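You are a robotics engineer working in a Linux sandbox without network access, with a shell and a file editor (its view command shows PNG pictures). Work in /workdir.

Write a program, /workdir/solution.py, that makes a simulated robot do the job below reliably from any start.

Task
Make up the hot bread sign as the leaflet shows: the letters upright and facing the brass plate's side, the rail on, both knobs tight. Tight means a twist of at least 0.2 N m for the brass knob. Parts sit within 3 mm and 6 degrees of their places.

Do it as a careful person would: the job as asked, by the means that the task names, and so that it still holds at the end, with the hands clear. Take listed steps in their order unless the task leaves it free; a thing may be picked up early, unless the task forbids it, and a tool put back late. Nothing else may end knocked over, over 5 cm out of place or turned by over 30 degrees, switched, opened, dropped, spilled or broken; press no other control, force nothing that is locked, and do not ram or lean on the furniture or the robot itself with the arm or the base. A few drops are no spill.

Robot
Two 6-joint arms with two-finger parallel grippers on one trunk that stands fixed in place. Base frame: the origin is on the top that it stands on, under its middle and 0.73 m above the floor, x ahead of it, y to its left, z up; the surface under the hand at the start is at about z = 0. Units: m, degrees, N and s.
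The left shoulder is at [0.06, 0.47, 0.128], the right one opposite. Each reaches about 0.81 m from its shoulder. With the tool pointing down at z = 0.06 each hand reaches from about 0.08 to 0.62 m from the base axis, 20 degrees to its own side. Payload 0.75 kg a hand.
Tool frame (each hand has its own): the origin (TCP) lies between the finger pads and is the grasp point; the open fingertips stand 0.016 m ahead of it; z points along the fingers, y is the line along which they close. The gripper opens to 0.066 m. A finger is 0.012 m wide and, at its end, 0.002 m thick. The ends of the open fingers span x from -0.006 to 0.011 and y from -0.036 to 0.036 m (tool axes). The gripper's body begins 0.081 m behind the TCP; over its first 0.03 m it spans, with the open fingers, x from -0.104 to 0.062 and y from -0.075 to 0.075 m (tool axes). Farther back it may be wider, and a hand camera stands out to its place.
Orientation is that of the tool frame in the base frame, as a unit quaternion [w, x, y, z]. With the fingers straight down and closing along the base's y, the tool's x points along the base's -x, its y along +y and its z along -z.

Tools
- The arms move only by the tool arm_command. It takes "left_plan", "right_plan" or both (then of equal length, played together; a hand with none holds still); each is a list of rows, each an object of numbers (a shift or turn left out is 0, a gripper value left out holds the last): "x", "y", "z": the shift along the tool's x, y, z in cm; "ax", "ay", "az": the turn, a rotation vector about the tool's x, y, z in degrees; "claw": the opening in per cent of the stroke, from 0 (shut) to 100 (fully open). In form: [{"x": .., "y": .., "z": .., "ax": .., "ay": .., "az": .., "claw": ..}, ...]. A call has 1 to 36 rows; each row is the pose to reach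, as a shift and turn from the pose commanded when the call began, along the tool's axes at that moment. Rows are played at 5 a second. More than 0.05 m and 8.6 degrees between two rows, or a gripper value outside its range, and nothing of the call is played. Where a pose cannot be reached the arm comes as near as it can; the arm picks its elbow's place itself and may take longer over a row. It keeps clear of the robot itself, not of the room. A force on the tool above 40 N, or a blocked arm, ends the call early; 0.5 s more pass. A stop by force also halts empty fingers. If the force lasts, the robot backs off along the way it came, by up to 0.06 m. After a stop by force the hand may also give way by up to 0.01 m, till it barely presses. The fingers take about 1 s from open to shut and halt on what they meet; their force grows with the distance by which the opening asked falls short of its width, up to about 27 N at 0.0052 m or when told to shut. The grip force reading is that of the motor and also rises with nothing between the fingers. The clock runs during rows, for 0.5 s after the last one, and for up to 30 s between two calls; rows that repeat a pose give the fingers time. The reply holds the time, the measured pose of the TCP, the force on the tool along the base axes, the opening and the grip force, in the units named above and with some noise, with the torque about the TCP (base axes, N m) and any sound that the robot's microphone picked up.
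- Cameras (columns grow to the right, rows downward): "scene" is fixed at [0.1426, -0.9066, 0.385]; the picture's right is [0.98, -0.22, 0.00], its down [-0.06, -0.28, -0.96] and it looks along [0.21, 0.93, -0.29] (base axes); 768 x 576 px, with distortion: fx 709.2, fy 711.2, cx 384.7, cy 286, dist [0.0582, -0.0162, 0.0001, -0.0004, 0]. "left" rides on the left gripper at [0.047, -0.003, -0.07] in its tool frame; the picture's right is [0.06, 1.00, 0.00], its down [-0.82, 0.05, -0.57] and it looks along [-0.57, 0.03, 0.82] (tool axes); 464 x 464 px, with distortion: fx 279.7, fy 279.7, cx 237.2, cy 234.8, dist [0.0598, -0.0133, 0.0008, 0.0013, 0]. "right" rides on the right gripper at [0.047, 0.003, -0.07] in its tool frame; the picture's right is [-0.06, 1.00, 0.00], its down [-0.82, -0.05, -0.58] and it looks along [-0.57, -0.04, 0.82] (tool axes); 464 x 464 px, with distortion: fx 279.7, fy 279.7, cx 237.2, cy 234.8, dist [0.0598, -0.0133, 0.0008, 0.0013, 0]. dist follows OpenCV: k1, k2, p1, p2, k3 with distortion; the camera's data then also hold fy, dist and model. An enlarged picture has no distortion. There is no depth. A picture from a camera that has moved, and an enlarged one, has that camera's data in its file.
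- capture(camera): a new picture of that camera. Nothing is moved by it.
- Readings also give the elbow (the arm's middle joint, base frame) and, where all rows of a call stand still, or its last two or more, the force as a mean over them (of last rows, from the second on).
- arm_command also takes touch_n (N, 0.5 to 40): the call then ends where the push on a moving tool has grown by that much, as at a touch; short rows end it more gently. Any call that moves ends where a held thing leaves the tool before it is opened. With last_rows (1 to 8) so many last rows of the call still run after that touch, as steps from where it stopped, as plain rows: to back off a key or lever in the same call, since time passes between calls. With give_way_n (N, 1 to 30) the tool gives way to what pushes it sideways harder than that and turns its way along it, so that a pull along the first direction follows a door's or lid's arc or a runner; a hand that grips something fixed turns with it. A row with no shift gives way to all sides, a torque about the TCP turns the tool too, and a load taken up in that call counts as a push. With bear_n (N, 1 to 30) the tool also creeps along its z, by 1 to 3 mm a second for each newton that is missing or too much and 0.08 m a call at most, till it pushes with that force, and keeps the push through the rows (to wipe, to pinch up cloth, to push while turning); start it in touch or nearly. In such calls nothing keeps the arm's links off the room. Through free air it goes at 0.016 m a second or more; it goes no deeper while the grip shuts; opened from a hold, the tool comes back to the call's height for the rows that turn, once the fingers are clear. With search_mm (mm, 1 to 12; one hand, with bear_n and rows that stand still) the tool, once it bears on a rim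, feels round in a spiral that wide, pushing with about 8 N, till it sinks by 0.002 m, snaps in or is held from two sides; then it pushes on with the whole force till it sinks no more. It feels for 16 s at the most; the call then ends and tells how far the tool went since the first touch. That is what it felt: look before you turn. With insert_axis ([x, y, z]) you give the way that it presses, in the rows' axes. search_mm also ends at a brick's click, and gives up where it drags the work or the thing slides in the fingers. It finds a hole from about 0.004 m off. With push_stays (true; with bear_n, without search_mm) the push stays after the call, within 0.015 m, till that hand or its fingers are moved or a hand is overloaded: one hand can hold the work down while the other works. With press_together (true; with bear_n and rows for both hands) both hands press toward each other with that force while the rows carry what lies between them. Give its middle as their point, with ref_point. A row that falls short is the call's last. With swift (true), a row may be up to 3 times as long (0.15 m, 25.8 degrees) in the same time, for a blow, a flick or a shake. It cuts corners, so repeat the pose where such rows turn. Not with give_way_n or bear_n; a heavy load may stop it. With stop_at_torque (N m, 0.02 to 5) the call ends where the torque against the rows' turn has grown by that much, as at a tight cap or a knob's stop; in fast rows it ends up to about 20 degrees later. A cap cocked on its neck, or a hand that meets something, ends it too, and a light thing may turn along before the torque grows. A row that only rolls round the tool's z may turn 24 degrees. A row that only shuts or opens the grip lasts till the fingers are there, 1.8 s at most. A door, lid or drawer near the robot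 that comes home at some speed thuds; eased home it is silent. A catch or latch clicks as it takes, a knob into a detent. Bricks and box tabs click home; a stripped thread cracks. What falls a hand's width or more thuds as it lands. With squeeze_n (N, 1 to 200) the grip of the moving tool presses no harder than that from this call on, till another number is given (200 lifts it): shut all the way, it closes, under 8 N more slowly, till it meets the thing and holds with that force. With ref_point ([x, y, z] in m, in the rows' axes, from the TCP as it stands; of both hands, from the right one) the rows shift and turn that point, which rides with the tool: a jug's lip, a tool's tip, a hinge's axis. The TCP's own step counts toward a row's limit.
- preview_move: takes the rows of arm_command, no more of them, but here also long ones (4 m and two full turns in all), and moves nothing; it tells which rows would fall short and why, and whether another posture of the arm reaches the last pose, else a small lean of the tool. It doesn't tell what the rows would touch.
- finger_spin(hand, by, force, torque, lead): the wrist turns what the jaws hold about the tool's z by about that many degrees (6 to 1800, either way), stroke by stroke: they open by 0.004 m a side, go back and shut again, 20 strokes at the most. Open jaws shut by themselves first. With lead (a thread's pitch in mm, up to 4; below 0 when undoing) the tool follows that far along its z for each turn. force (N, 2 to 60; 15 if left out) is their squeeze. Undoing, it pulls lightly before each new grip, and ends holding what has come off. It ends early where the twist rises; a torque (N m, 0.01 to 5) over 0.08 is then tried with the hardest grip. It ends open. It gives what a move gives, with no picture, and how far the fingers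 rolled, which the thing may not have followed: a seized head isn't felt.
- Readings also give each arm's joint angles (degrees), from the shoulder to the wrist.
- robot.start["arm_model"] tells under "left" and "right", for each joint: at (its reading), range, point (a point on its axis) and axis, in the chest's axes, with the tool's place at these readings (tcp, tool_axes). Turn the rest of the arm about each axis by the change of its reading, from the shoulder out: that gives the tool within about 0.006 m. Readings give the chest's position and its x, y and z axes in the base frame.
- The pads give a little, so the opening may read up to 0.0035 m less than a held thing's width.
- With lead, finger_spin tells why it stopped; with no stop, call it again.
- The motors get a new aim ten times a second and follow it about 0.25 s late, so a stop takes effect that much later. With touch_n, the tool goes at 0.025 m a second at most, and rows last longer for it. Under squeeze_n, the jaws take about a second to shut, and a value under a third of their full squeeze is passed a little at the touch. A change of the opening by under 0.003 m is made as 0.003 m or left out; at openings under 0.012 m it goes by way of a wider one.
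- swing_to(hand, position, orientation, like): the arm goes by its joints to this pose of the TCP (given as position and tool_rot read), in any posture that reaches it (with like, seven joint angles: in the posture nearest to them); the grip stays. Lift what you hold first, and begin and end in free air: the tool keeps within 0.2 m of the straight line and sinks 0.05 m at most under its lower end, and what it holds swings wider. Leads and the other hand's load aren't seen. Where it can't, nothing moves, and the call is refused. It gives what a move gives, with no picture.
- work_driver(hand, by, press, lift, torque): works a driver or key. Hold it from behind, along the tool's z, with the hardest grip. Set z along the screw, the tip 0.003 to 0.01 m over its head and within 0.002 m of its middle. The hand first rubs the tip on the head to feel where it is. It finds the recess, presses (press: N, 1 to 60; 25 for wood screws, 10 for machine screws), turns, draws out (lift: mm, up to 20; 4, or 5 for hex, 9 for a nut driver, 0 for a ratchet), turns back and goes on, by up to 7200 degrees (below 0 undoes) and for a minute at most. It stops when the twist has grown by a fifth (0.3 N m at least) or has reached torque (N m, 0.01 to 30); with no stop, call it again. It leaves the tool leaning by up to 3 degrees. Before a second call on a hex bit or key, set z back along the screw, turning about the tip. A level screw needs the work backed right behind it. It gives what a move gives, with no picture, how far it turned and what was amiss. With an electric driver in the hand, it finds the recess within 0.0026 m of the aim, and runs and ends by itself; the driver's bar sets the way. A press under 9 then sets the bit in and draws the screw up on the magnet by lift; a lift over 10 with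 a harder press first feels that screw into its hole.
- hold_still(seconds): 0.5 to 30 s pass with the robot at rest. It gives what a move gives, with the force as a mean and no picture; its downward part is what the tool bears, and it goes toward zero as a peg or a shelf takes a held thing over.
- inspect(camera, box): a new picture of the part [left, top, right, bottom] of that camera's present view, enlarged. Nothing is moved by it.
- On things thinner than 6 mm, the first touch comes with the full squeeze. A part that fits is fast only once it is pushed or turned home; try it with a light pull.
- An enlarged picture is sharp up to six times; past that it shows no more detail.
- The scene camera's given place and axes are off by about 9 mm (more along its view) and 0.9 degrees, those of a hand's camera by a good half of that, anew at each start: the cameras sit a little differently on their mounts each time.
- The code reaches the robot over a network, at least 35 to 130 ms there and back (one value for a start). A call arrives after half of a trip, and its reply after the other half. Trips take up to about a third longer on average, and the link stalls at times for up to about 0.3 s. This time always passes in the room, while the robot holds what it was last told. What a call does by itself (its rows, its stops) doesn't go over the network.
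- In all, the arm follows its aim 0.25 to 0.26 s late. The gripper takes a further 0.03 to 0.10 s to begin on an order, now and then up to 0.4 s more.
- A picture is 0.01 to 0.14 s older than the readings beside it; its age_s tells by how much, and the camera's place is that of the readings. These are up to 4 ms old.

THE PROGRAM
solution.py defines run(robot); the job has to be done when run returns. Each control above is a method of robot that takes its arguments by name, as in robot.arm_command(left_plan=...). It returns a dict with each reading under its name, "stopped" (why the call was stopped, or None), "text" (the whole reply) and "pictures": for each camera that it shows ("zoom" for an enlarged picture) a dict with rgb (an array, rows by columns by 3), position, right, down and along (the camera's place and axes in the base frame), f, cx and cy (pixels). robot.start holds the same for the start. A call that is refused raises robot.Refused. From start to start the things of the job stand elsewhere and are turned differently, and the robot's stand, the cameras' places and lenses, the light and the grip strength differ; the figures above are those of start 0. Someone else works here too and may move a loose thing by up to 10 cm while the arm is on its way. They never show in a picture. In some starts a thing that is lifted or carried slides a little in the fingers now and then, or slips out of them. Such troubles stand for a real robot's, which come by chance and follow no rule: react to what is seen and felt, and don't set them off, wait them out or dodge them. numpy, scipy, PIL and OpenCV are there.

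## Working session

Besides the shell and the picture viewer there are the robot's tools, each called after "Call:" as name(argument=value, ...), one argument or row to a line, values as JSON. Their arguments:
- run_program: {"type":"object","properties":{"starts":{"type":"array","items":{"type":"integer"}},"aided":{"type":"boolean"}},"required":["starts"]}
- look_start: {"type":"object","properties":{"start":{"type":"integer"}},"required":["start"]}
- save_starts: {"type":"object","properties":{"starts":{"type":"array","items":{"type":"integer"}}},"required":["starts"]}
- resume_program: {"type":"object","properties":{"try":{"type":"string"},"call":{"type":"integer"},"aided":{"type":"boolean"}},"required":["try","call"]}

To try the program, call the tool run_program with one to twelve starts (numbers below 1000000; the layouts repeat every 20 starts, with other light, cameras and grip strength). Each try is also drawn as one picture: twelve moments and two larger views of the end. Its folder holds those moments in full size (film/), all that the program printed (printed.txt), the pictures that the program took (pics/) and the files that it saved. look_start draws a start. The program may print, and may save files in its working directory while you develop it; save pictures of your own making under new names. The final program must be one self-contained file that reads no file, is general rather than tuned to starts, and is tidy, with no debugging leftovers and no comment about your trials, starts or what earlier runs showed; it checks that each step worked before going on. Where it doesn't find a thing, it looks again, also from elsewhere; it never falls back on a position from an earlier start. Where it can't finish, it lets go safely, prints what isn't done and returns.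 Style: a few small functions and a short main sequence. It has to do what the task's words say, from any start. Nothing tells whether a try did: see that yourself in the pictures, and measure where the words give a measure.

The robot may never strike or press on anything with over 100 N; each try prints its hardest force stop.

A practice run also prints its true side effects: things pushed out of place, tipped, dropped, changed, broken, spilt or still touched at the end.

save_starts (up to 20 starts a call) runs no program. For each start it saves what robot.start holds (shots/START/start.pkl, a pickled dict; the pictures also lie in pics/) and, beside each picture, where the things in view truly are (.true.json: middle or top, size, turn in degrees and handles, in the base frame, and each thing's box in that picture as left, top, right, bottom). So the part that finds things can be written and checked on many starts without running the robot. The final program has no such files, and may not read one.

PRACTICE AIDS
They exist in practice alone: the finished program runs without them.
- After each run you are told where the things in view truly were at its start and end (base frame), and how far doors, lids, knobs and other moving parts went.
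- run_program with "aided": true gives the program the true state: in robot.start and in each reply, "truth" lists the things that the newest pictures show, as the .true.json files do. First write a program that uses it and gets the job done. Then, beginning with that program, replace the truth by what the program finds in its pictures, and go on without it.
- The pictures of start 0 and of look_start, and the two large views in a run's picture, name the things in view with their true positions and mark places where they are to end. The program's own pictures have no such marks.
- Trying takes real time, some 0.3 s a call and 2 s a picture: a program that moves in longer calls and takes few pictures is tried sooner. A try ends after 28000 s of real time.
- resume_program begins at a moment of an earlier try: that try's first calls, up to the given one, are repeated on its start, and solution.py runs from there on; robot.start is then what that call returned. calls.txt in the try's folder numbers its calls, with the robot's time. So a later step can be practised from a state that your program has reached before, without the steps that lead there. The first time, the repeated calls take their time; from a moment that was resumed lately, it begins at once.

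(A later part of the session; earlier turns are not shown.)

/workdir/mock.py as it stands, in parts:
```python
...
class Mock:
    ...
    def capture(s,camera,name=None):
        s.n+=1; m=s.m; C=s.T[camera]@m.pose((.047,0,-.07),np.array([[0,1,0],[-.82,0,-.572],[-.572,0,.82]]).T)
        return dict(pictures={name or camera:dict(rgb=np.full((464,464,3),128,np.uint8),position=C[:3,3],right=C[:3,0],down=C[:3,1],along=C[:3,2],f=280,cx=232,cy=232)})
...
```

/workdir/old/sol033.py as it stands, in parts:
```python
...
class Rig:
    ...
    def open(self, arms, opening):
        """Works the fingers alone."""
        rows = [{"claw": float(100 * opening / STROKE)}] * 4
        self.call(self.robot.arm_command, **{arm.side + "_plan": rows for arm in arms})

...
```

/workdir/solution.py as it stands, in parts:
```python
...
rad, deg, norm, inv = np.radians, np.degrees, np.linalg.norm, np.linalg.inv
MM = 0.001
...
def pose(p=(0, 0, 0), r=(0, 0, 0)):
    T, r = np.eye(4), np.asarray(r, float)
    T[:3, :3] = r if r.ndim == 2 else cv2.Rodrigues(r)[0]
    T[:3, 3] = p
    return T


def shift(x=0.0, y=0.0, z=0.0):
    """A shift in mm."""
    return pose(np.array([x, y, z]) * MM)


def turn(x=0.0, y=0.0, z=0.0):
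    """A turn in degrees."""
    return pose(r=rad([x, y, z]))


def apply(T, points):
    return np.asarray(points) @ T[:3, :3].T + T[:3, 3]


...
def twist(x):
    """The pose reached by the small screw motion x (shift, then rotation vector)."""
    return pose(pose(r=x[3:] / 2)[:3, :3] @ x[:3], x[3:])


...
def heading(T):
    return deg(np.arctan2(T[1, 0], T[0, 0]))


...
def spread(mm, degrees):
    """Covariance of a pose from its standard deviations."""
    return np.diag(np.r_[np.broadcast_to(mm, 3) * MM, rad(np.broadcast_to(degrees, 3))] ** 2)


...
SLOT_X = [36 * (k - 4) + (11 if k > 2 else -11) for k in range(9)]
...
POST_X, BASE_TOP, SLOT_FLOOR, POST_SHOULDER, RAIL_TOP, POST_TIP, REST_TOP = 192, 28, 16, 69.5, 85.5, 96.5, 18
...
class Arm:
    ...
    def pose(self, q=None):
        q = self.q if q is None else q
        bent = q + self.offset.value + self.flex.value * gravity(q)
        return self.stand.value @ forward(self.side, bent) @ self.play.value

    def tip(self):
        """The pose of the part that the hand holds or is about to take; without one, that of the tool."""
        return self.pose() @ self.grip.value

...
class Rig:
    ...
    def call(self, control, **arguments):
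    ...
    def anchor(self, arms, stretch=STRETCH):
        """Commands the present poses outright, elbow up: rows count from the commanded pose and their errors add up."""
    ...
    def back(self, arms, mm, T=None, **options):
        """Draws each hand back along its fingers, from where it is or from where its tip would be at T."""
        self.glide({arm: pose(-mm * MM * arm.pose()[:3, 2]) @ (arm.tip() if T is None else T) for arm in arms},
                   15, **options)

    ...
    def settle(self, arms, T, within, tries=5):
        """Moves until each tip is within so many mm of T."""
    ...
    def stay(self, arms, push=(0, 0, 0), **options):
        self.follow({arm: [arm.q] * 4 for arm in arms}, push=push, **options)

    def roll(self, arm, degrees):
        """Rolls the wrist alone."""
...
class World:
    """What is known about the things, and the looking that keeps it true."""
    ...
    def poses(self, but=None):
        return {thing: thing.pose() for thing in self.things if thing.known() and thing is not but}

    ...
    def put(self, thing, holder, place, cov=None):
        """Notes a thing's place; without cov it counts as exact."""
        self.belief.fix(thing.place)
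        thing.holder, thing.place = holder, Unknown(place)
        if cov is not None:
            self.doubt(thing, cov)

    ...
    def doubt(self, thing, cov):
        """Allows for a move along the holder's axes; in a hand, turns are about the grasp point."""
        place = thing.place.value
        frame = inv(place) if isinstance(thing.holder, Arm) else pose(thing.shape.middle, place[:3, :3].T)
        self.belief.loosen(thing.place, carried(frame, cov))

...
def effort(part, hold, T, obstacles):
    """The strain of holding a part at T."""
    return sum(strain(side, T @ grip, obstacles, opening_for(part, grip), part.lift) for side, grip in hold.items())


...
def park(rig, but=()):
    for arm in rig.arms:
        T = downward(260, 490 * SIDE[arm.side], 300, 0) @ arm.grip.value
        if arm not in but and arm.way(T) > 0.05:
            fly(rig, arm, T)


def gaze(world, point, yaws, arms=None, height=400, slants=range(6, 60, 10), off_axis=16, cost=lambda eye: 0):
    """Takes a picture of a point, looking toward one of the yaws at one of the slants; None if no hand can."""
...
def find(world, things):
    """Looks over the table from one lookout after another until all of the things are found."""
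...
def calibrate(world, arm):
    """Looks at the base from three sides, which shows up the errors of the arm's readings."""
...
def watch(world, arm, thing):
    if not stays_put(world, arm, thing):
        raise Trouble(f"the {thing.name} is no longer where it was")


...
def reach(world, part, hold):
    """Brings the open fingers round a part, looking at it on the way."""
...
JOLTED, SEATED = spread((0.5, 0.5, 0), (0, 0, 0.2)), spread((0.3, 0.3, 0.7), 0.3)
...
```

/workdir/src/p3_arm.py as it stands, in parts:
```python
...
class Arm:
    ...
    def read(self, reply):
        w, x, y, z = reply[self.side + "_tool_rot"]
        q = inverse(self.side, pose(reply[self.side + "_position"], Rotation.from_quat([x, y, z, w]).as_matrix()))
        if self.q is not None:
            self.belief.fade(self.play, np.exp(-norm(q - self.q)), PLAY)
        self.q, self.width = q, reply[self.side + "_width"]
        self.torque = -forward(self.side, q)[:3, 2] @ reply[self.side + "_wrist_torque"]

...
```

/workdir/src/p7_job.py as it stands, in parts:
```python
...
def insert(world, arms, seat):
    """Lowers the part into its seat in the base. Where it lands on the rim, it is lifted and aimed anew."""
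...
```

```bash
cd /workdir && cat src/seed.py | head -50; grep -n "def gaze" -A32 src/p5_plan.py; for s in 222 232 238; do tail -1 runs/039_start$s/calls.txt; done
```

```text
def seeded(robot):
    w = World(robot); rig = w.rig; seen = {}
    for arm in rig.arms: rig.sweep(arm, downward(220, 300 * SIDE[arm.side], 360, 0, 8))
    for cam in ('left', 'right', 'scene'):
        for t in robot.capture(camera=cam)['truth']: seen[t['name'], round(t['centre'][0], 2), round(t['centre'][1], 2)] = t
    def get(name): return sorted([t for k, t in seen.items() if k[0] == name], key=lambda t: -t['centre'][1])
    def make(t, name, shape):
        th = Thing(name, shape); w.put(th, None, pose((*t['centre'][:2], t['foot_top_z'][0])) @ turn(z=t['yaw']), spread((3, 3, 0.1), (0.03, 0.03, 1))); return th
    base = make(get('sign base')[0], 'base', BASE)
    racks = [make(get(n)[0], 'rack', RACK) for n in ('letter q tile', 'letter p tile')]
    for r in racks: r.place.value = r.place.value @ shift(0, 30, -6)
    tiles = {}
    for r in racks:
        for k, s in enumerate(RACK_SEATS):
            tiles[r, k] = Thing(f'tile{k}', TILE); w.put(tiles[r, k], r, shift(*s))
    w.get, w.make = get, make
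    return w, base, racks, tiles
def calibrate(w, arm, base):
    s = SIDE[arm.side]
    for T in (downward(180, 120 * s, 270, 0), downward(280, 240 * s, 200, -90 * s), downward(290, 80 * s, 150, -100 * s)):
        w.rig.sweep(arm, T); v = w.look(arm); w.sees(v, base)
    calib(arm); w.rig.sweep(arm, downward(300, 300 * s, 250, 0))
def pick(w, grips, thing, opening):
    rig = w.rig; arms = list(grips); seen = thing.holder or thing
    for arm, G in grips.items():
        arm.grip = Unknown(inv(G)); rig.sweep(arm, shift(z=100) @ thing.pose(), opening=opening * MM); w.sees(w.look(arm), seen)
    rig.move(arms, shift(z=30) @ thing.pose())
    for arm in arms: w.sees(w.look(arm), seen)
    rig.settle(arms, thing.pose(), (1, 1, 1.5)); say('grasp err', [arm.miss(thing.pose()) for arm in arms])
    rig.stay(arms, opening=0); say('width', [arm.width for arm in arms])
    T = thing.pose(); w.belief.fix(thing.place)
    for arm in arms:
        arm.load, arm.grip = thing, Unknown(pose((inv(arm.pose()) @ T @ grips[arm])[:3, 3] * (1, 0, 1)) @ inv(grips[arm])); thing.holder, thing.place = arm, arm.grip; w.doubt(thing, spread((1, .6, 1), (1, 1.5, .7)))
    rig.lift(arms, 25, 5, push=(0, 0, 0)); rig.lift(arms, 90)
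def drop(w, arms, thing, holder, place, opening):
    w.rig.stay(arms, opening=opening * MM)
    for arm in arms: w.belief.fix(arm.grip); arm.load, arm.grip = None, Unknown(np.eye(4))
    w.put(thing, holder, place, spread((1, 1, 3), 1))
    w.rig.lift(arms, 40)
    for arm in arms: w.sees(w.look(arm), thing)
164:def gaze(world, point, yaws, arms=None, height=400, slants=range(6, 60, 10), off_axis=16, cost=lambda eye: 0):
165-    """Takes a picture of a point, looking toward one of the yaws at one of the slants; None if no hand can."""
166-    obstacles, options = {thing: T for thing, T in world.poses().items() if not isinstance(thing.holder, Arm)}, []
167-    for arm, yaw, slant in product(arms or world.rig.arms, yaws, slants):
168-        eye = pose((*point[:2], height * MM)) @ turn(z=yaw) @ shift(x=(point[2] / MM - height) * np.tan(rad(slant)))
169-        T = eye @ downward(0, 0, 0, 0, slant - off_axis) @ shift(-47, 0, 70)
170-        options.append((cost(eye[:3, 3]) + arm.way(T @ arm.grip.value), arm, T))
171-    best = cheapest(options, lambda option: strain(option[1].side, option[2], obstacles))
172-    if best is None:
173-        return None
174-    _, arm, T = best
175-    park(world.rig, but=[arm])
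176-    fly(world.rig, arm, T @ arm.grip.value, opening=None if arm.load else STROKE)
177-    return world.look(arm)
915 1089.1 s swing_to
995 1221.2 s swing_to
1044 1293.8 s swing_to
```

```bash
cd /workdir && cat > src/audit.py <<'EOF'


def run(robot):
    """Practice only: looks at the finished sign, then undoes each knob slowly and records the twist."""
    w = World(robot); rig = w.rig; seen = {}
    def note(cam):
        for t in robot.capture(camera=cam)['truth']:
            seen[t['name'], round(t['centre'][0], 2), round(t['centre'][1], 2)] = t
    for cam in ('left', 'right', 'scene'): note(cam)
    t = [t for k, t in seen.items() if k[0] == 'sign base'][0]
    B = pose((*t['centre'][:2], 0)) @ turn(z=t['yaw'])
    w.put(w.base, None, B, spread((2, 2, 0.1), (0.03, 0.03, 1)))
    w.put(w.rail, w.base, w.rail.seats[0])
    for tile in w.tiles: w.put(tile, None, None)
    for tile, x in zip(w.tiles, SLOT_X): w.put(tile, w.base, shift(x, 0, SLOT_FLOOR))
    for knob, x in zip(w.knobs, (-POST_X, POST_X)): w.put(knob, w.base, shift(x, 0, RAIL_TOP))
    for arm in rig.arms:
        calibrate(w, arm); note(arm.side)
    find(w, [w.leaflet, *w.racks])
    for x in (-100, 100):
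        v = gaze(w, apply(B, (x * MM, 0, 0.05)), [heading(B) + 90 + d for d in (-40, -20, 0, 20, 40)], height=280, slants=(38, 46), off_axis=30)
        if v: note(v.arm.side); cv2.imwrite(f'front{x}.png', v.rgb[..., ::-1].astype(np.uint8))
    rows = sorted((tuple((apply(inv(B), t['centre']) / MM).round(1)), t['name'], round((t['yaw'] - heading(B) + 180) % 360 - 180, 1)) for t in seen.values())
    print('; '.join(f"{n} {[float(a) for a in p]} {y}" for p, n, y in rows if abs(p[1]) < 20 and abs(p[0]) < 210))
    for knob in w.knobs:
        hold = min(knob.turning_holds, key=lambda hold: effort(knob, hold, knob.pose(), w.poses(but=knob)))
        w.doubt(knob, SEATED)
        [arm] = reach(w, knob, hold)
        rig.roll(arm, 100 - deg(arm.q[5])); rig.anchor([arm])
        place = inv(w.base.pose()) @ arm.tip()
        w.put(knob, w.base, pose(knob.place.value[:3, 3]) @ turn(z=heading(place)), SEATED)
        watch(w, arm, knob); rig.settle([arm], knob.pose(), (0.6, 0.6, 1.2), tries=4)
        rig.stay([arm], opening=0)
        out = []
        for step in [2] * 14 + [10] * 8:
            rig.roll(arm, -step); tq = [arm.torque]
            for _ in range(3): rig.call(robot.hold_still, seconds=0.5); tq.append(arm.torque)
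            out.append(round(-100 * np.mean(tq)))
        print(arm.side, 'undoing twist', out)
        rig.stay([arm], opening=0.04); rig.back([arm], 60); park(rig)
EOF
cat src/p[0-9]_*.py src/audit.py > solution.py && python -c "import solution"
```

```text
(no output)
```

Call:
resume_program(
  try="039_start222",
  call=915,
  aided=true,
)

```text
start 222: the program ran to its end; ended at 1432 s after 287 calls; force stops 0; side effects: none; picture: runs/040_start222/film.png
truly, at the start (base frame, m): sign base middle [0.25, 0.021, 0.048], turned 73.0 degrees; letter e tile middle [0.307, 0.442, 0.035], turned -79.0 degrees; letter q tile middle [0.316, 0.397, 0.035], turned -79.0 degrees; letter t tile middle [0.366, 0.453, 0.055], turned -79.0 degrees; letter n tile middle [0.375, 0.408, 0.055], turned -79.0 degrees; letter u tile middle [0.376, -0.314, 0.035], turned -53.0 degrees; letter p tile middle [0.403, -0.351, 0.035], turned -53.0 degrees; letter o tile middle [0.424, -0.279, 0.055], turned -53.0 degrees; letter e tile middle [0.451, -0.316, 0.055], turned -53.0 degrees; accented letter a tile middle [0.479, -0.353, 0.055], turned -53.0 degrees; sign rail middle [0.417, 0.07, 0.026], turned -88.0 degrees; brass knob middle [0.497, 0.157, 0.013], turned 89.0 degrees; brass knob middle [0.185, -0.422, 0.013], turned 96.0 degrees; letter block middle [0.428, -0.333, 0.018], turned -53.0 degrees; letter r tile middle [0.431, -0.388, 0.035], turned -53.0 degrees; letter block middle [0.346, 0.402, 0.018], turned -79.0 degrees
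truly, at the end (base frame, m): sign base middle [0.248, 0.019, 0.048], turned 73.0 degrees; sign rail middle [0.249, 0.019, 0.078], turned -107.0 degrees; brass knob middle [0.303, 0.203, 0.099], turned -84.0 degrees; brass knob middle [0.194, -0.165, 0.099], turned -4.0 degrees; letter f tile middle [0.384, 0.363, 0.055], turned -79.0 degrees; letter a tile middle [0.325, 0.351, 0.035], turned -79.0 degrees; letter block middle [0.346, 0.402, 0.018], turned -79.0 degrees; letter r tile middle [0.432, -0.387, 0.035], turned -54.0 degrees; letter block middle [0.43, -0.332, 0.018], turned -54.0 degrees
brass knob [-192.0, -1.2, 98.0] -161.0; letter p tile [-154.4, -1.2, 45.0] 0.0; accented letter a tile [-119.0, -0.8, 45.0] 1.0; letter o tile [-82.3, -1.1, 45.0] 0.0; letter q tile [-25.0, -0.3, 45.0] 0.0; sign base [0.0, 0.0, 48.0] 0.0; sign rail [1.0, 0.3, 77.0] -180.0; letter u tile [11.4, 0.3, 45.0] 1.0; letter e tile [47.8, 1.0, 45.0] 0.0; letter n tile [83.5, 0.4, 45.0] 1.0; letter t tile [119.0, 0.8, 45.0] 1.0; letter e tile [155.6, 0.5, 45.0] 1.0; brass knob [191.7, 2.2, 98.0] 112.0
right undoing twist [32, 37, 23, 32, 22, 24, 8, 2, 17, 13, 22, 23, 21, 25, 23, 10, 5, 6, 9, 9, 8, 8]
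left undoing twist [19, 18, 22, 4, 6, 19, 22, 23, 28, 29, 30, 29, 28, 23, 12, 10, 8, 12, 9, 11, 5, 3]
```

```bash
cd /workdir && cp old/final039.py solution.py && sed -n 1,40p replay.py; ls *.py; grep -n "KNOB *=" -A6 src/p2_shapes.py
```

```text
import sys,os,shutil,importlib.util
from util import *
class Done(BaseException): pass
class Replay:
    replay=True
    class Refused(Exception): pass
    def __init__(s,d,last=10**9):
        s.L=[e for e in load(d) if e[3]]; s.i=0; s.n=0; s.start=s.get(0); s.last=last
    def get(s,i):
        e=s.L[i]; r=dict(e[3]); r['pictures']={c:pic(e,c) for c in r['pictures']}; s.n=e[0]; return r
    def note(s,*a,**k): pass
    def __getattr__(s,name):
        def call(**kw):
            if s.i+1>=len(s.L) or s.n>=s.last: raise Done
            if name in('capture','inspect'):
                s.i+=1
                while s.L[s.i][1]!=name:
                    s.i+=1
                    if s.i>=len(s.L): raise Done
                if s.L[s.i][2]['camera']!=kw['camera']: print('diverged at',s.n); raise Done
            elif s.L[s.i+1][1]==name: s.i+=1
            else: return s.get(max(i for i in range(s.i+1) if 'left_width' in s.L[i][3]))
            return s.get(s.i)
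        return call
def module(path):
    sp=importlib.util.spec_from_file_location('sol',path); m=importlib.util.module_from_spec(sp); sp.loader.exec_module(m); return m
def go(m,d,last=10**9,out='/tmp/rp'):
    shutil.rmtree(out,ignore_errors=True); os.makedirs(out); m.DEV.update(out=out,f=None,k=0)
    try: m.run(Replay(d,last))
    except Done: pass
if __name__=='__main__':
    go(module('/workdir/solution.py'),sys.argv[1],int(sys.argv[2]) if len(sys.argv)>2 else 10**9)
crop.py
data.py
ed.py
endstate.py
events.py
fin.py
fine.py
geo.py
home.py
ins.py
ins2.py
ktilt.py
mock.py
mont.py
pecks.py
plan.py
rel0.py
rel1.py
replay.py
slides.py
solution.py
summ.py
t152.py
t_astray.py
t_col.py
t_eval.py
t_ex.py
t_ex2.py
t_find.py
t_fing.py
t_fing2.py
t_fing3.py
t_fingers.py
t_fric.py
t_grip.py
t_held.py
t_held2.py
t_held3.py
t_held4.py
t_held5.py
t_knob.py
t_leaf.py
t_lean.py
t_let.py
t_rb.py
t_side.py
t_sp.py
t_starts.py
t_tone.py
tight.py
tr.py
tr2.py
turns.py
util.py
wide.py
118:KNOB = Shape([(rings(0, (8, 0), (8, 9)), BRASS),
119-              (rings(0, (12.6, 8), (12.6, 19.7), (8, 23.8), (4.5, 25.3), (1, 25.8)), BRASS)],
120-             [mark(rings(0, (12.05, 20.1)), (0, 0, 1), DARK, 1.7, rim=True),
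121-              mark(rings(0, (3.6, 0)), (0, 0, -1), DARK)], step=1.7)
122-SHEET = turn(x=60.5)
123-LEAFLET = Shape([([*apply(SHEET, oblong(0, 151, 0, 210, 151)), (-200, 150, 0), (200, 150, 0)], PAPER)],
124-                [mark(apply(SHEET, oblong(101 * k - 151.5, y, 0, 48.5, 64)), SHEET[:3, 2], PAPER, step=12)
```

```bash
cd /workdir && cat tight.py; cat turns.py; cat t_fric.py; cat util.py
```

```text
from util import *
import glob,sys
for d in sorted(sum((glob.glob(f'runs/{g}*') for g in sys.argv[1:]),[])):
    strokes=[]; cur=None; prev=None
    for n,c,kw,r in load(d):
        if c!='arm_command' or not r: continue
        s='left' if 'left_plan' in kw else 'right'; p=np.array(r[s+'_position'])
        K=[t for t in r['truth'] if 'knob' in t['name'] and np.linalg.norm(t['centre']-p)<.03]
        rows=kw[s+'_plan']
        if K:
            st=(n,r[s+'_joint angles'][-1],K[0]['yaw'],r[s+'_wrist_torque'][2],r[s+'_width'],r[s+'_grasp_force'],K[0]['centre'][2],s,K[0])
            if list(rows[0])==['az'] and rows[0]['az']>0 and prev:
                if cur is None: cur=[prev]; strokes.append(cur)
                cur.append(st)
            else: cur=None
            prev=st
    for S in strokes:
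        dy=[(a[2]-b[2]+180)%360-180 for a,b in zip(S,S[1:])]; dq=[abs(b[1]-a[1]) for a,b in zip(S,S[1:])]
        if sum(dq)<280 or sum(dy)<sum(dq)-12:
            k0=max(0,next((k for k in range(len(dy)) if S[k+1][3]>.17 or dy[k]<dq[k]-3),len(dy))-2)
            print(d.split('start')[1],S[0][7][0],S[0][0],f"F{np.median([x[5] for x in S]):.0f} z{S[-1][6]*1000:.0f}",*[f"{dy[k]:.0f}/{dq[k]:.0f}:{S[k+1][3]*100:.0f}" for k in range(k0,min(len(dy),k0+11))])
print(S[-1][-1])
import sys; sys.path.insert(0,'/workdir')
src=open('tight.py').read().split("    for S in strokes:")[0]
exec(src+'''    for side in('right','left'):
        SS=[S for S in strokes if S[0][7]==side]; A=[x for S in SS for x in S]
        if not A: continue
        tot=np.cumsum([0]+[(a[2]-b[2]+180)%360-180 for a,b in zip(A,A[1:])])
        free=[x[3] for x,t in zip(A,tot) if t<tot[-1]-40 and x not in [S[0] for S in SS]]
        k=np.argmax(tot>tot[-1]-30)
        print(d.split('start')[1],side[0],'yaw0',A[0][2],'tot',tot[-1],f'free {np.mean(free):.3f} {np.std(free):.3f} {max(free)}',*[f"{t:.0f}:{x[3]*100:.0f}" for x,t in list(zip(A,tot))[k:k+9]])
''')
from fine import *
np.set_printoptions(precision=3)
if not os.path.exists('/tmp/fric.pkl'):
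    D=[]
    for d in sorted(glob.glob('runs/023_*')):
        push={int(l.split()[0]) for l in open(d+'/dev.txt') if ' PUSH ' in l}
        for s,S in series(d).items():
            a=None; L=[]
            for (n0,_,q0,t0),(n,rows,q,t) in zip(S,S[1:]):
                if rows is not None:
                    if a is not None and n not in push and n-1 not in push and np.abs(rows[-1]-a)[:5].max()>.05 and not(len(rows)==4 and np.abs(rows[-1]-rows[0]).max()<3 and np.abs(q-q0).max()<1): L.append((n,a,rows,q0,q,t))
                    a=rows[-1]
            D.append((d[-3:],s,L))
    pickle.dump(D,open('/tmp/fric.pkl','wb'))
D=pickle.load(open('/tmp/fric.pkl','rb'))
def model(q,s):
    load=m.gravity(m.rad(q)); return (np.array([0.13,0.58,0.4,0.14,0.18,0.22])+np.array([0,.1,0,0,0,0])*abs(load))*s-np.array([0,.17,.45,0,0,0])-np.array([0,.195,0,.5,.8,0])*load
def test(g,split=True,g2=0):
    R=[[] for _ in range(5)]
    for d,s,L in D:
        trim=np.zeros((2,6))
        for n,a,rows,q0,q,t in L:
            last=rows[-1]-(rows[-2] if len(rows)>1 else a); sg=np.sign(last); ok=((q-q0)*sg>.25)&(abs(last)>.08); k=(sg<0).astype(int)
            e=rows[-1]-q-model(q,sg)-trim[k,range(6)]
            for j in range(5):
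                if ok[j]:
                    if len(rows)==1: R[j].append(e[j])
                    trim[k[j],j]+=g*e[j].clip(-.57,.57); trim[1-k[j],j]+=g2*e[j].clip(-.57,.57)
    return np.array([np.sqrt(np.mean(np.square(np.clip(r,-.8,.8)))) for r in R]),np.array([np.mean(r) for r in R]),[len(r) for r in R]
if __name__=='__main__':
    for g,g2 in((0,0),(.05,0),(.1,0),(.2,0),(.35,0),(.5,0),(.7,0),(.2,.1),(.2,-.1),(.35,.2),(.35,-.2)): print(g,g2,*test(g,g2=g2))
import pickle,glob,cv2,numpy as np
np.set_printoptions(precision=2,suppress=True,linewidth=200)
def load(d):
    out=[]
    import io
    with io.BytesIO(b''.join(open(p,'rb').read() for p in sorted(glob.glob(d+'/log.pkl*')))) as f:
        while True:
            try: out.append(pickle.load(f))
            except EOFError: break
    return out
def pic(e,c=None):
    r=e[3]; p=dict(r['pictures'][c or list(r['pictures'])[0]]); p['rgb']=cv2.imdecode(p['rgb'],1)
    return p
```

```bash
cd /workdir && export OMP_NUM_THREADS=1 OPENBLAS_NUM_THREADS=1; python turns.py 038; python tight.py 038_start20 | cut -c1-250
```

```text
201 r yaw0 -10.0 tot 2176.0 free 0.048 0.037 0.12 2151:6 2151:5 2166:12 2174:44 2175:33 2175:23 2175:-1 2176:36 2176:21
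201 l yaw0 -118.0 tot 2177.0 free 0.040 0.048 0.15 2149:6 2149:0 2163:19 2167:32 2172:56 2172:1 2176:15 2176:20 2176:5
202 r yaw0 -67.0 tot 2176.0 free 0.042 0.038 0.12 2163:19 2166:27 2166:10 2166:4 2176:49 2176:27 2176:21
202 l yaw0 -140.0 tot 2172.0 free 0.031 0.034 0.11 2143:2 2143:-1 2161:11 2169:43 2172:37 2172:18 2172:-3 2172:37 2172:12
203 r yaw0 152.0 tot 2193.0 free 0.054 0.036 0.15 2169:16 2183:17 2191:52 2192:40 2192:24 2192:-1 2193:42 2193:27 2193:49
203 l yaw0 131.0 tot 2178.0 free 0.051 0.043 0.13 2149:12 2150:-3 2166:35 2166:16 2169:51 2169:-9 2178:40 2178:25 2178:43
205 r yaw0 -145.0 tot 2178.0 free 0.032 0.051 0.13 2150:9 2150:1 2170:29 2172:33 2173:19 2173:4 2178:44 2178:16 2178:33
205 l yaw0 -63.0 tot 2173.0 free 0.059 0.042 0.15 2152:12 2153:6 2172:47 2173:46 2173:36
206 r yaw0 -106.0 tot 2179.0 free 0.053 0.040 0.14 2152:0 2152:-5 2168:25 2168:18 2169:38 2169:-1 2179:30 2179:22 2179:38
206 l yaw0 -97.0 tot 2175.0 free 0.041 0.039 0.12 2151:7 2151:0 2166:31 2171:46 2175:45
209 r yaw0 -92.0 tot 2176.0 free 0.051 0.038 0.12 2151:9 2151:0 2164:20 2168:42 2173:42 2173:1 2175:23 2175:-3 2175:4
209 l yaw0 45.0 tot 2176.0 free 0.035 0.029 0.12 2150:3 2150:4 2168:36 2168:18 2168:29 2168:2 2176:38 2176:16 2176:38
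211 r yaw0 66.0 tot 2175.0 free 0.046 0.029 0.1 2152:5 2152:-3 2164:15 2173:30 2173:25 2173:27 2173:-6 2175:32 2175:24
211 l yaw0 122.0 tot 2175.0 free 0.055 0.044 0.14 2147:8 2148:6 2167:37 2167:25 2167:13 2167:0 2175:34 2175:14 2175:23
213 r yaw0 -116.0 tot 2178.0 free 0.036 0.036 0.11 2151:1 2151:-2 2169:29 2174:42 2178:56
213 l yaw0 -44.0 tot 2179.0 free 0.039 0.037 0.15 2151:12 2151:7 2171:36 2176:57 2179:50
215 r yaw0 -46.0 tot 2178.0 free 0.058 0.041 0.15 2167:23 2172:27 2172:17 2172:-1 2177:45 2177:26 2178:29
215 l yaw0 41.0 tot 2178.0 free 0.050 0.048 0.15 2151:14 2151:-2 2177:3 2177:-5 2177:1 2177:13 2177:19 2177:-2 2177:37
217 r yaw0 -38.0 tot 2177.0 free 0.055 0.059 0.17 2150:11 2150:-2 2170:30 2170:15 2170:7 2170:-3 2177:37 2177:16 2177:26
217 l yaw0 11.0 tot 2170.0 free 0.035 0.046 0.16 2148:11 2148:-1 2168:30 2170:32 2170:26
218 r yaw0 -33.0 tot 2171.0 free 0.047 0.042 0.15 2149:-2 2149:-6 2162:20 2166:27 2171:31 2171:0 2171:29 2171:22
218 l yaw0 -82.0 tot 2172.0 free 0.068 0.036 0.14 2149:1 2149:4 2161:26 2166:32 2172:42
219 r yaw0 -95.0 tot 2174.0 free 0.042 0.047 0.15 2149:7 2149:-6 2162:4 2173:34 2174:28 2174:21 2174:-4 2174:32 2174:23
219 l yaw0 116.0 tot 2174.0 free 0.039 0.040 0.13 2148:-1 2148:2 2164:24 2164:14 2167:37 2167:5 2173:24 2173:21 2174:-6
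201 r 754 F33 z98 15/21:12 8/21:44 1/9:33 0/9:23
201 r 764 F33 z98 1/20:36 0/8:21 0/8:43
201 l 1001 F33 z98 14/21:19 4/7:32 5/7:56
201 l 1008 F33 z99 4/21:15 0/22:20
201 l 1018 F33 z99 0/20:34 1/8:38 0/9:16
202 r 675 F33 z99 21/21:19 3/8:27 0/9:10
202 r 682 F33 z98 10/19:49 0/9:27 0/8:21
202 l 876 F33 z98 18/21:11 8/21:43 3/8:37 0/9:18
202 l 885 F33 z99 0/20:37 0/9:12 0/7:28
203 r 688 F33 z98 21/21:16 14/21:17 8/21:52 1/8:40 0/9:24
203 r 699 F33 z98 1/20:42 0/9:27 0/7:49
203 l 893 F33 z99 16/20:35 0/9:16 3/7:51
203 l 900 F33 z98 9/20:40 0/9:25 0/7:43
205 r 818 F33 z98 20/20:29 2/8:33 1/9:19
205 r 826 F33 z98 5/20:44 0/10:16 0/7:33
205 l 1045 F33 z98 19/20:47 1/9:46 0/8:36
206 r 811 F33 z98 16/21:25 0/8:18 1/7:38
206 r 821 F33 z98 10/20:30 0/9:22 0/7:38
206 l 1016 F33 z98 15/20:31 5/8:46 4/8:45
209 r 714 F30 z98 13/21:20 4/8:42 5/7:42
209 r 721 F30 z98 2/20:23 0/8:-3
209 r 728 F30 z98 1/20:17 0/22:31
209 l 934 F30 z99 18/20:36 0/9:18 0/8:29
209 l 943 F30 z98 8/20:38 0/9:16 0/7:38
{'name': 'brass knob', 'centre': [0.206, 0.124, 0.098], 'size': [0.026, 0.026, 0.026], 'yaw': 29.0, 'tilt': 0, 'foot_top_z': [0.085, 0.111]}
```

```bash
cd /workdir && cat src/p[0-9]_*.py src/audit.py > solution.py && python -c "import solution"
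```

```text
(no output)
```

Call:
resume_program(
  try="039_start232",
  call=995,
  aided=true,
)

```text
start 232: the program ran to its end; ended at 1578 s after 290 calls; force stops 0; side effects: none; picture: runs/041_start232/film.png
truly, at the start (base frame, m): sign base middle [0.276, -0.008, 0.048], turned -89.0 degrees; letter e tile middle [0.204, 0.417, 0.035], turned -74.0 degrees; letter q tile middle [0.217, 0.373, 0.035], turned -74.0 degrees; letter t tile middle [0.262, 0.434, 0.055], turned -74.0 degrees; letter n tile middle [0.274, 0.389, 0.055], turned -74.0 degrees; letter u tile middle [0.21, -0.319, 0.035], turned -88.0 degrees; letter p tile middle [0.212, -0.365, 0.035], turned -88.0 degrees; letter o tile middle [0.27, -0.317, 0.055], turned -88.0 degrees; letter e tile middle [0.272, -0.363, 0.055], turned -88.0 degrees; accented letter a tile middle [0.274, -0.409, 0.055], turned -88.0 degrees; sign rail middle [0.172, -0.028, 0.008], turned 88.0 degrees; brass knob middle [0.357, 0.268, 0.013], turned -25.0 degrees; brass knob middle [0.495, -0.268, 0.013], turned -13.0 degrees; rail rest middle [0.38, 0.02, 0.009], turned -90.0 degrees; leaflet middle [0.532, 0.033, 0.133], turned -91.0 degrees; letter block middle [0.243, -0.364, 0.018], turned -88.0 degrees
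truly, at the end (base frame, m): sign base middle [0.274, -0.008, 0.048], turned -90.0 degrees; letter e tile middle [0.274, -0.163, 0.045], turned -90.0 degrees; letter t tile middle [0.274, -0.127, 0.045], turned -90.0 degrees; letter n tile middle [0.274, -0.091, 0.045], turned -89.0 degrees; letter p tile middle [0.273, 0.147, 0.045], turned -90.0 degrees; letter o tile middle [0.273, 0.075, 0.045], turned -90.0 degrees; accented letter a tile middle [0.273, 0.111, 0.045], turned -90.0 degrees; sign rail middle [0.274, -0.008, 0.078], turned 90.0 degrees; brass knob middle [0.273, 0.184, 0.099], turned -35.0 degrees; brass knob middle [0.274, -0.2, 0.099], turned 163.0 degrees; letter r tile middle [0.215, -0.411, 0.035], turned -88.0 degrees; letter f tile middle [0.287, 0.345, 0.055], turned -74.0 degrees; letter block middle [0.246, 0.381, 0.018], turned -74.0 degrees; letter a tile middle [0.229, 0.328, 0.035], turned -74.0 degrees; letter block middle [0.243, -0.364, 0.018], turned -88.0 degrees
brass knob [-192.0, -1.0, 98.0] -38.0; letter p tile [-155.0, -1.0, 45.0] 0.0; accented letter a tile [-119.0, -1.0, 45.0] 0.0; letter o tile [-83.0, -1.0, 45.0] 0.0; letter q tile [-25.0, 0.0, 45.0] 0.0; sign base [0.0, 0.0, 48.0] 0.0; sign rail [0.0, 1.0, 77.0] -180.0; letter u tile [11.0, 0.0, 45.0] 0.0; letter e tile [47.0, 0.0, 45.0] 0.0; letter n tile [83.0, 0.0, 45.0] 0.0; letter t tile [119.0, 0.0, 45.0] 0.0; letter e tile [155.0, 0.0, 45.0] 0.0; brass knob [192.0, 0.0, 98.0] 149.0
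left undoing twist [18, 16, 13, -3, 9, 11, 21, 25, 26, 26, 27, 23, 18, 16, 4, 4, 6, 4, 7, 6, 2, 5]
right undoing twist [22, 21, 23, 30, 28, 28, 31, 20, 22, 13, 10, 14, 8, 9, 6, 7, 8, 4, 9, 11, 5, 5]
```

Call:
resume_program(
  try="039_start238",
  call=1044,
  aided=true,
)

```text
start 238: the program ran to its end; ended at 1626 s after 283 calls; force stops 0; side effects: none; picture: runs/042_start238/film.png
truly, at the start (base frame, m): sign base middle [0.273, -0.004, 0.048], turned -85.0 degrees; letter e tile middle [0.295, 0.387, 0.035], turned -72.0 degrees; letter q tile middle [0.31, 0.344, 0.035], turned -72.0 degrees; letter t tile middle [0.352, 0.406, 0.055], turned -72.0 degrees; letter n tile middle [0.367, 0.362, 0.055], turned -72.0 degrees; letter u tile middle [0.336, -0.298, 0.035], turned -124.0 degrees; letter p tile middle [0.311, -0.336, 0.035], turned -124.0 degrees; letter o tile middle [0.386, -0.331, 0.055], turned -124.0 degrees; letter e tile middle [0.36, -0.37, 0.055], turned -124.0 degrees; accented letter a tile middle [0.335, -0.408, 0.055], turned -124.0 degrees; sign rail middle [0.158, -0.037, 0.008], turned -91.0 degrees; brass knob middle [0.538, 0.304, 0.013], turned 4.0 degrees; brass knob middle [0.394, -0.18, 0.013], turned -7.0 degrees; letter r tile middle [0.285, -0.374, 0.035], turned -124.0 degrees; letter block middle [0.336, -0.353, 0.018], turned -124.0 degrees; letter block middle [0.339, 0.353, 0.018], turned -72.0 degrees
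truly, at the end (base frame, m): sign base middle [0.271, -0.005, 0.048], turned -86.0 degrees; letter q tile middle [0.269, 0.02, 0.045], turned -86.0 degrees; letter u tile middle [0.272, -0.016, 0.045], turned -85.0 degrees; letter p tile middle [0.26, 0.15, 0.045], turned -86.0 degrees; letter o tile middle [0.265, 0.078, 0.045], turned -86.0 degrees; accented letter a tile middle [0.263, 0.114, 0.045], turned -87.0 degrees; sign rail middle [0.272, -0.004, 0.078], turned -86.0 degrees; brass knob middle [0.258, 0.187, 0.099], turned 26.0 degrees; letter r tile middle [0.286, -0.375, 0.035], turned -124.0 degrees; letter block middle [0.337, -0.354, 0.018], turned -124.0 degrees; letter f tile middle [0.381, 0.318, 0.055], turned -72.0 degrees; letter block middle [0.339, 0.353, 0.018], turned -72.0 degrees; letter a tile middle [0.324, 0.3, 0.035], turned -72.0 degrees
brass knob [-192.4, 0.4, 98.0] 28.0; letter p tile [-155.4, -0.2, 45.0] 0.0; accented letter a tile [-119.3, -0.7, 45.0] -1.0; letter o tile [-83.2, -0.2, 45.0] 0.0; letter q tile [-25.1, -0.3, 45.0] 0.0; sign rail [-0.9, 1.1, 77.0] 0.0; sign base [0.0, 0.0, 48.0] 0.0; letter u tile [11.0, 0.2, 45.0] 0.0; letter e tile [47.1, -0.3, 45.0] 0.0; letter n tile [83.2, 0.2, 45.0] 0.0; letter t tile [119.3, 0.7, 45.0] 0.0; letter e tile [154.4, 0.2, 45.0] 0.0; brass knob [191.5, 0.6, 98.0] 93.0
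left undoing twist [26, 28, 26, 25, 23, 20, 17, 6, 15, 10, 13, 20, 23, 24, 20, 11, 10, 10, 12, 9, 8, 0]
right undoing twist [13, 7, 12, 9, 24, 28, 36, 39, 27, 34, 22, 21, 19, 18, 7, 7, 10, 9, 7, 6, 6, 12]
```

```bash
cd /workdir && cp old/final039.py solution.py
```

```text
(no output)
```

```bash
cd /workdir && export OMP_NUM_THREADS=1 OPENBLAS_NUM_THREADS=1; cat > turns2.py <<'EOF'
import sys; sys.path.insert(0,'/workdir')
src=open('tight.py').read().split("    for S in strokes:")[0]
R=[];P=[]
exec(src+'''    for side in('right','left'):
        SS=[S for S in strokes if S[0][7]==side]; A=[x for S in SS for x in S]
        if not A: continue
        tot=np.cumsum([0]+[(a[2]-b[2]+180)%360-180 for a,b in zip(A,A[1:])])
        free=np.mean([x[3] for x,t in zip(A,tot) if t<tot[-1]-40 and x not in [S[0] for S in SS]])
        n=sum(any(x[3]>.245 for x in S) for S in SS)
        R.append((tot[-1],n,round(max(x[3] for x in A)-free,2),round(np.median([x[5] for x in A])),d.split('start')[1]+side[0]))
        if 2160<tot[-1]<2185: P+=[(t,b[3]-free) for a,b,t0,t in zip(A,A[1:],tot,tot[1:]) if t>2150 and t-t0>3]
''')
print(*[f"{int(a)}/{b}/{c}/F{f}" for a,b,c,f,_ in sorted(R)])
P=np.array(P)
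for t in range(2152,2184,2):
    v=P[(P[:,0]>=t)&(P[:,0]<t+2),1]
    if len(v): print(t,len(v),v.mean().round(2),v.std().round(2))
EOF
python turns2.py 033 036 038
```

```text
2168/2/0.25/F21 2168/2/0.26/F21 2168/2/0.31/F21 2169/1/0.28/F33 2169/2/0.29/F23 2169/2/0.3/F26 2170/1/0.29/F28 2170/1/0.31/F26 2171/2/0.26/F31 2172/1/0.31/F24 2172/1/0.35/F31 2172/1/0.36/F32 2172/2/0.29/F23 2172/2/0.3/F27 2172/2/0.31/F21 2172/2/0.31/F29 2172/2/0.4/F33 2172/3/0.32/F23 2172/3/0.33/F23 2173/1/0.41/F32 2173/1/0.41/F33 2173/2/0.28/F26 2173/2/0.32/F26 2173/2/0.39/F29 2173/2/0.46/F32 2173/3/0.41/F24 2174/1/0.41/F33 2174/1/0.45/F33 2174/1/0.48/F33 2174/2/0.24/F26 2174/2/0.28/F23 2174/2/0.3/F26 2174/2/0.3/F27 2174/2/0.34/F27 2174/3/0.36/F29 2175/1/0.42/F33 2175/2/0.28/F27 2175/2/0.32/F27 2175/2/0.38/F29 2175/2/0.4/F33 2175/2/0.42/F33 2176/1/0.47/F32 2176/2/0.28/F27 2176/2/0.28/F32 2176/2/0.34/F33 2176/2/0.35/F30 2176/2/0.37/F30 2176/2/0.39/F33 2176/2/0.45/F33 2176/3/0.31/F33 2177/1/0.45/F33 2177/1/0.53/F33 2177/2/0.31/F27 2177/2/0.31/F28 2177/2/0.52/F33 2178/1/0.52/F33 2178/2/0.39/F33 2178/2/0.39/F33 2178/2/0.41/F33 2178/2/0.46/F33 2179/1/0.53/F33 2179/2/0.33/F33 2179/2/0.42/F33 2180/2/0.38/F33 2185/2/0.32/F32 2186/2/0.24/F23 2189/2/0.37/F33 2193/2/0.47/F33 2217/1/0.43/F33 2230/2/0.29/F27
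2152 12 0.03 0.05
2154 1 0.02 0.0
2156 2 0.08 0.02
2158 5 0.1 0.06
2160 7 0.11 0.07
2162 12 0.11 0.08
2164 13 0.18 0.05
2166 17 0.24 0.06
2168 20 0.29 0.06
2170 13 0.3 0.06
2172 16 0.32 0.09
2174 14 0.36 0.11
2176 12 0.31 0.15
2178 5 0.37 0.09
```

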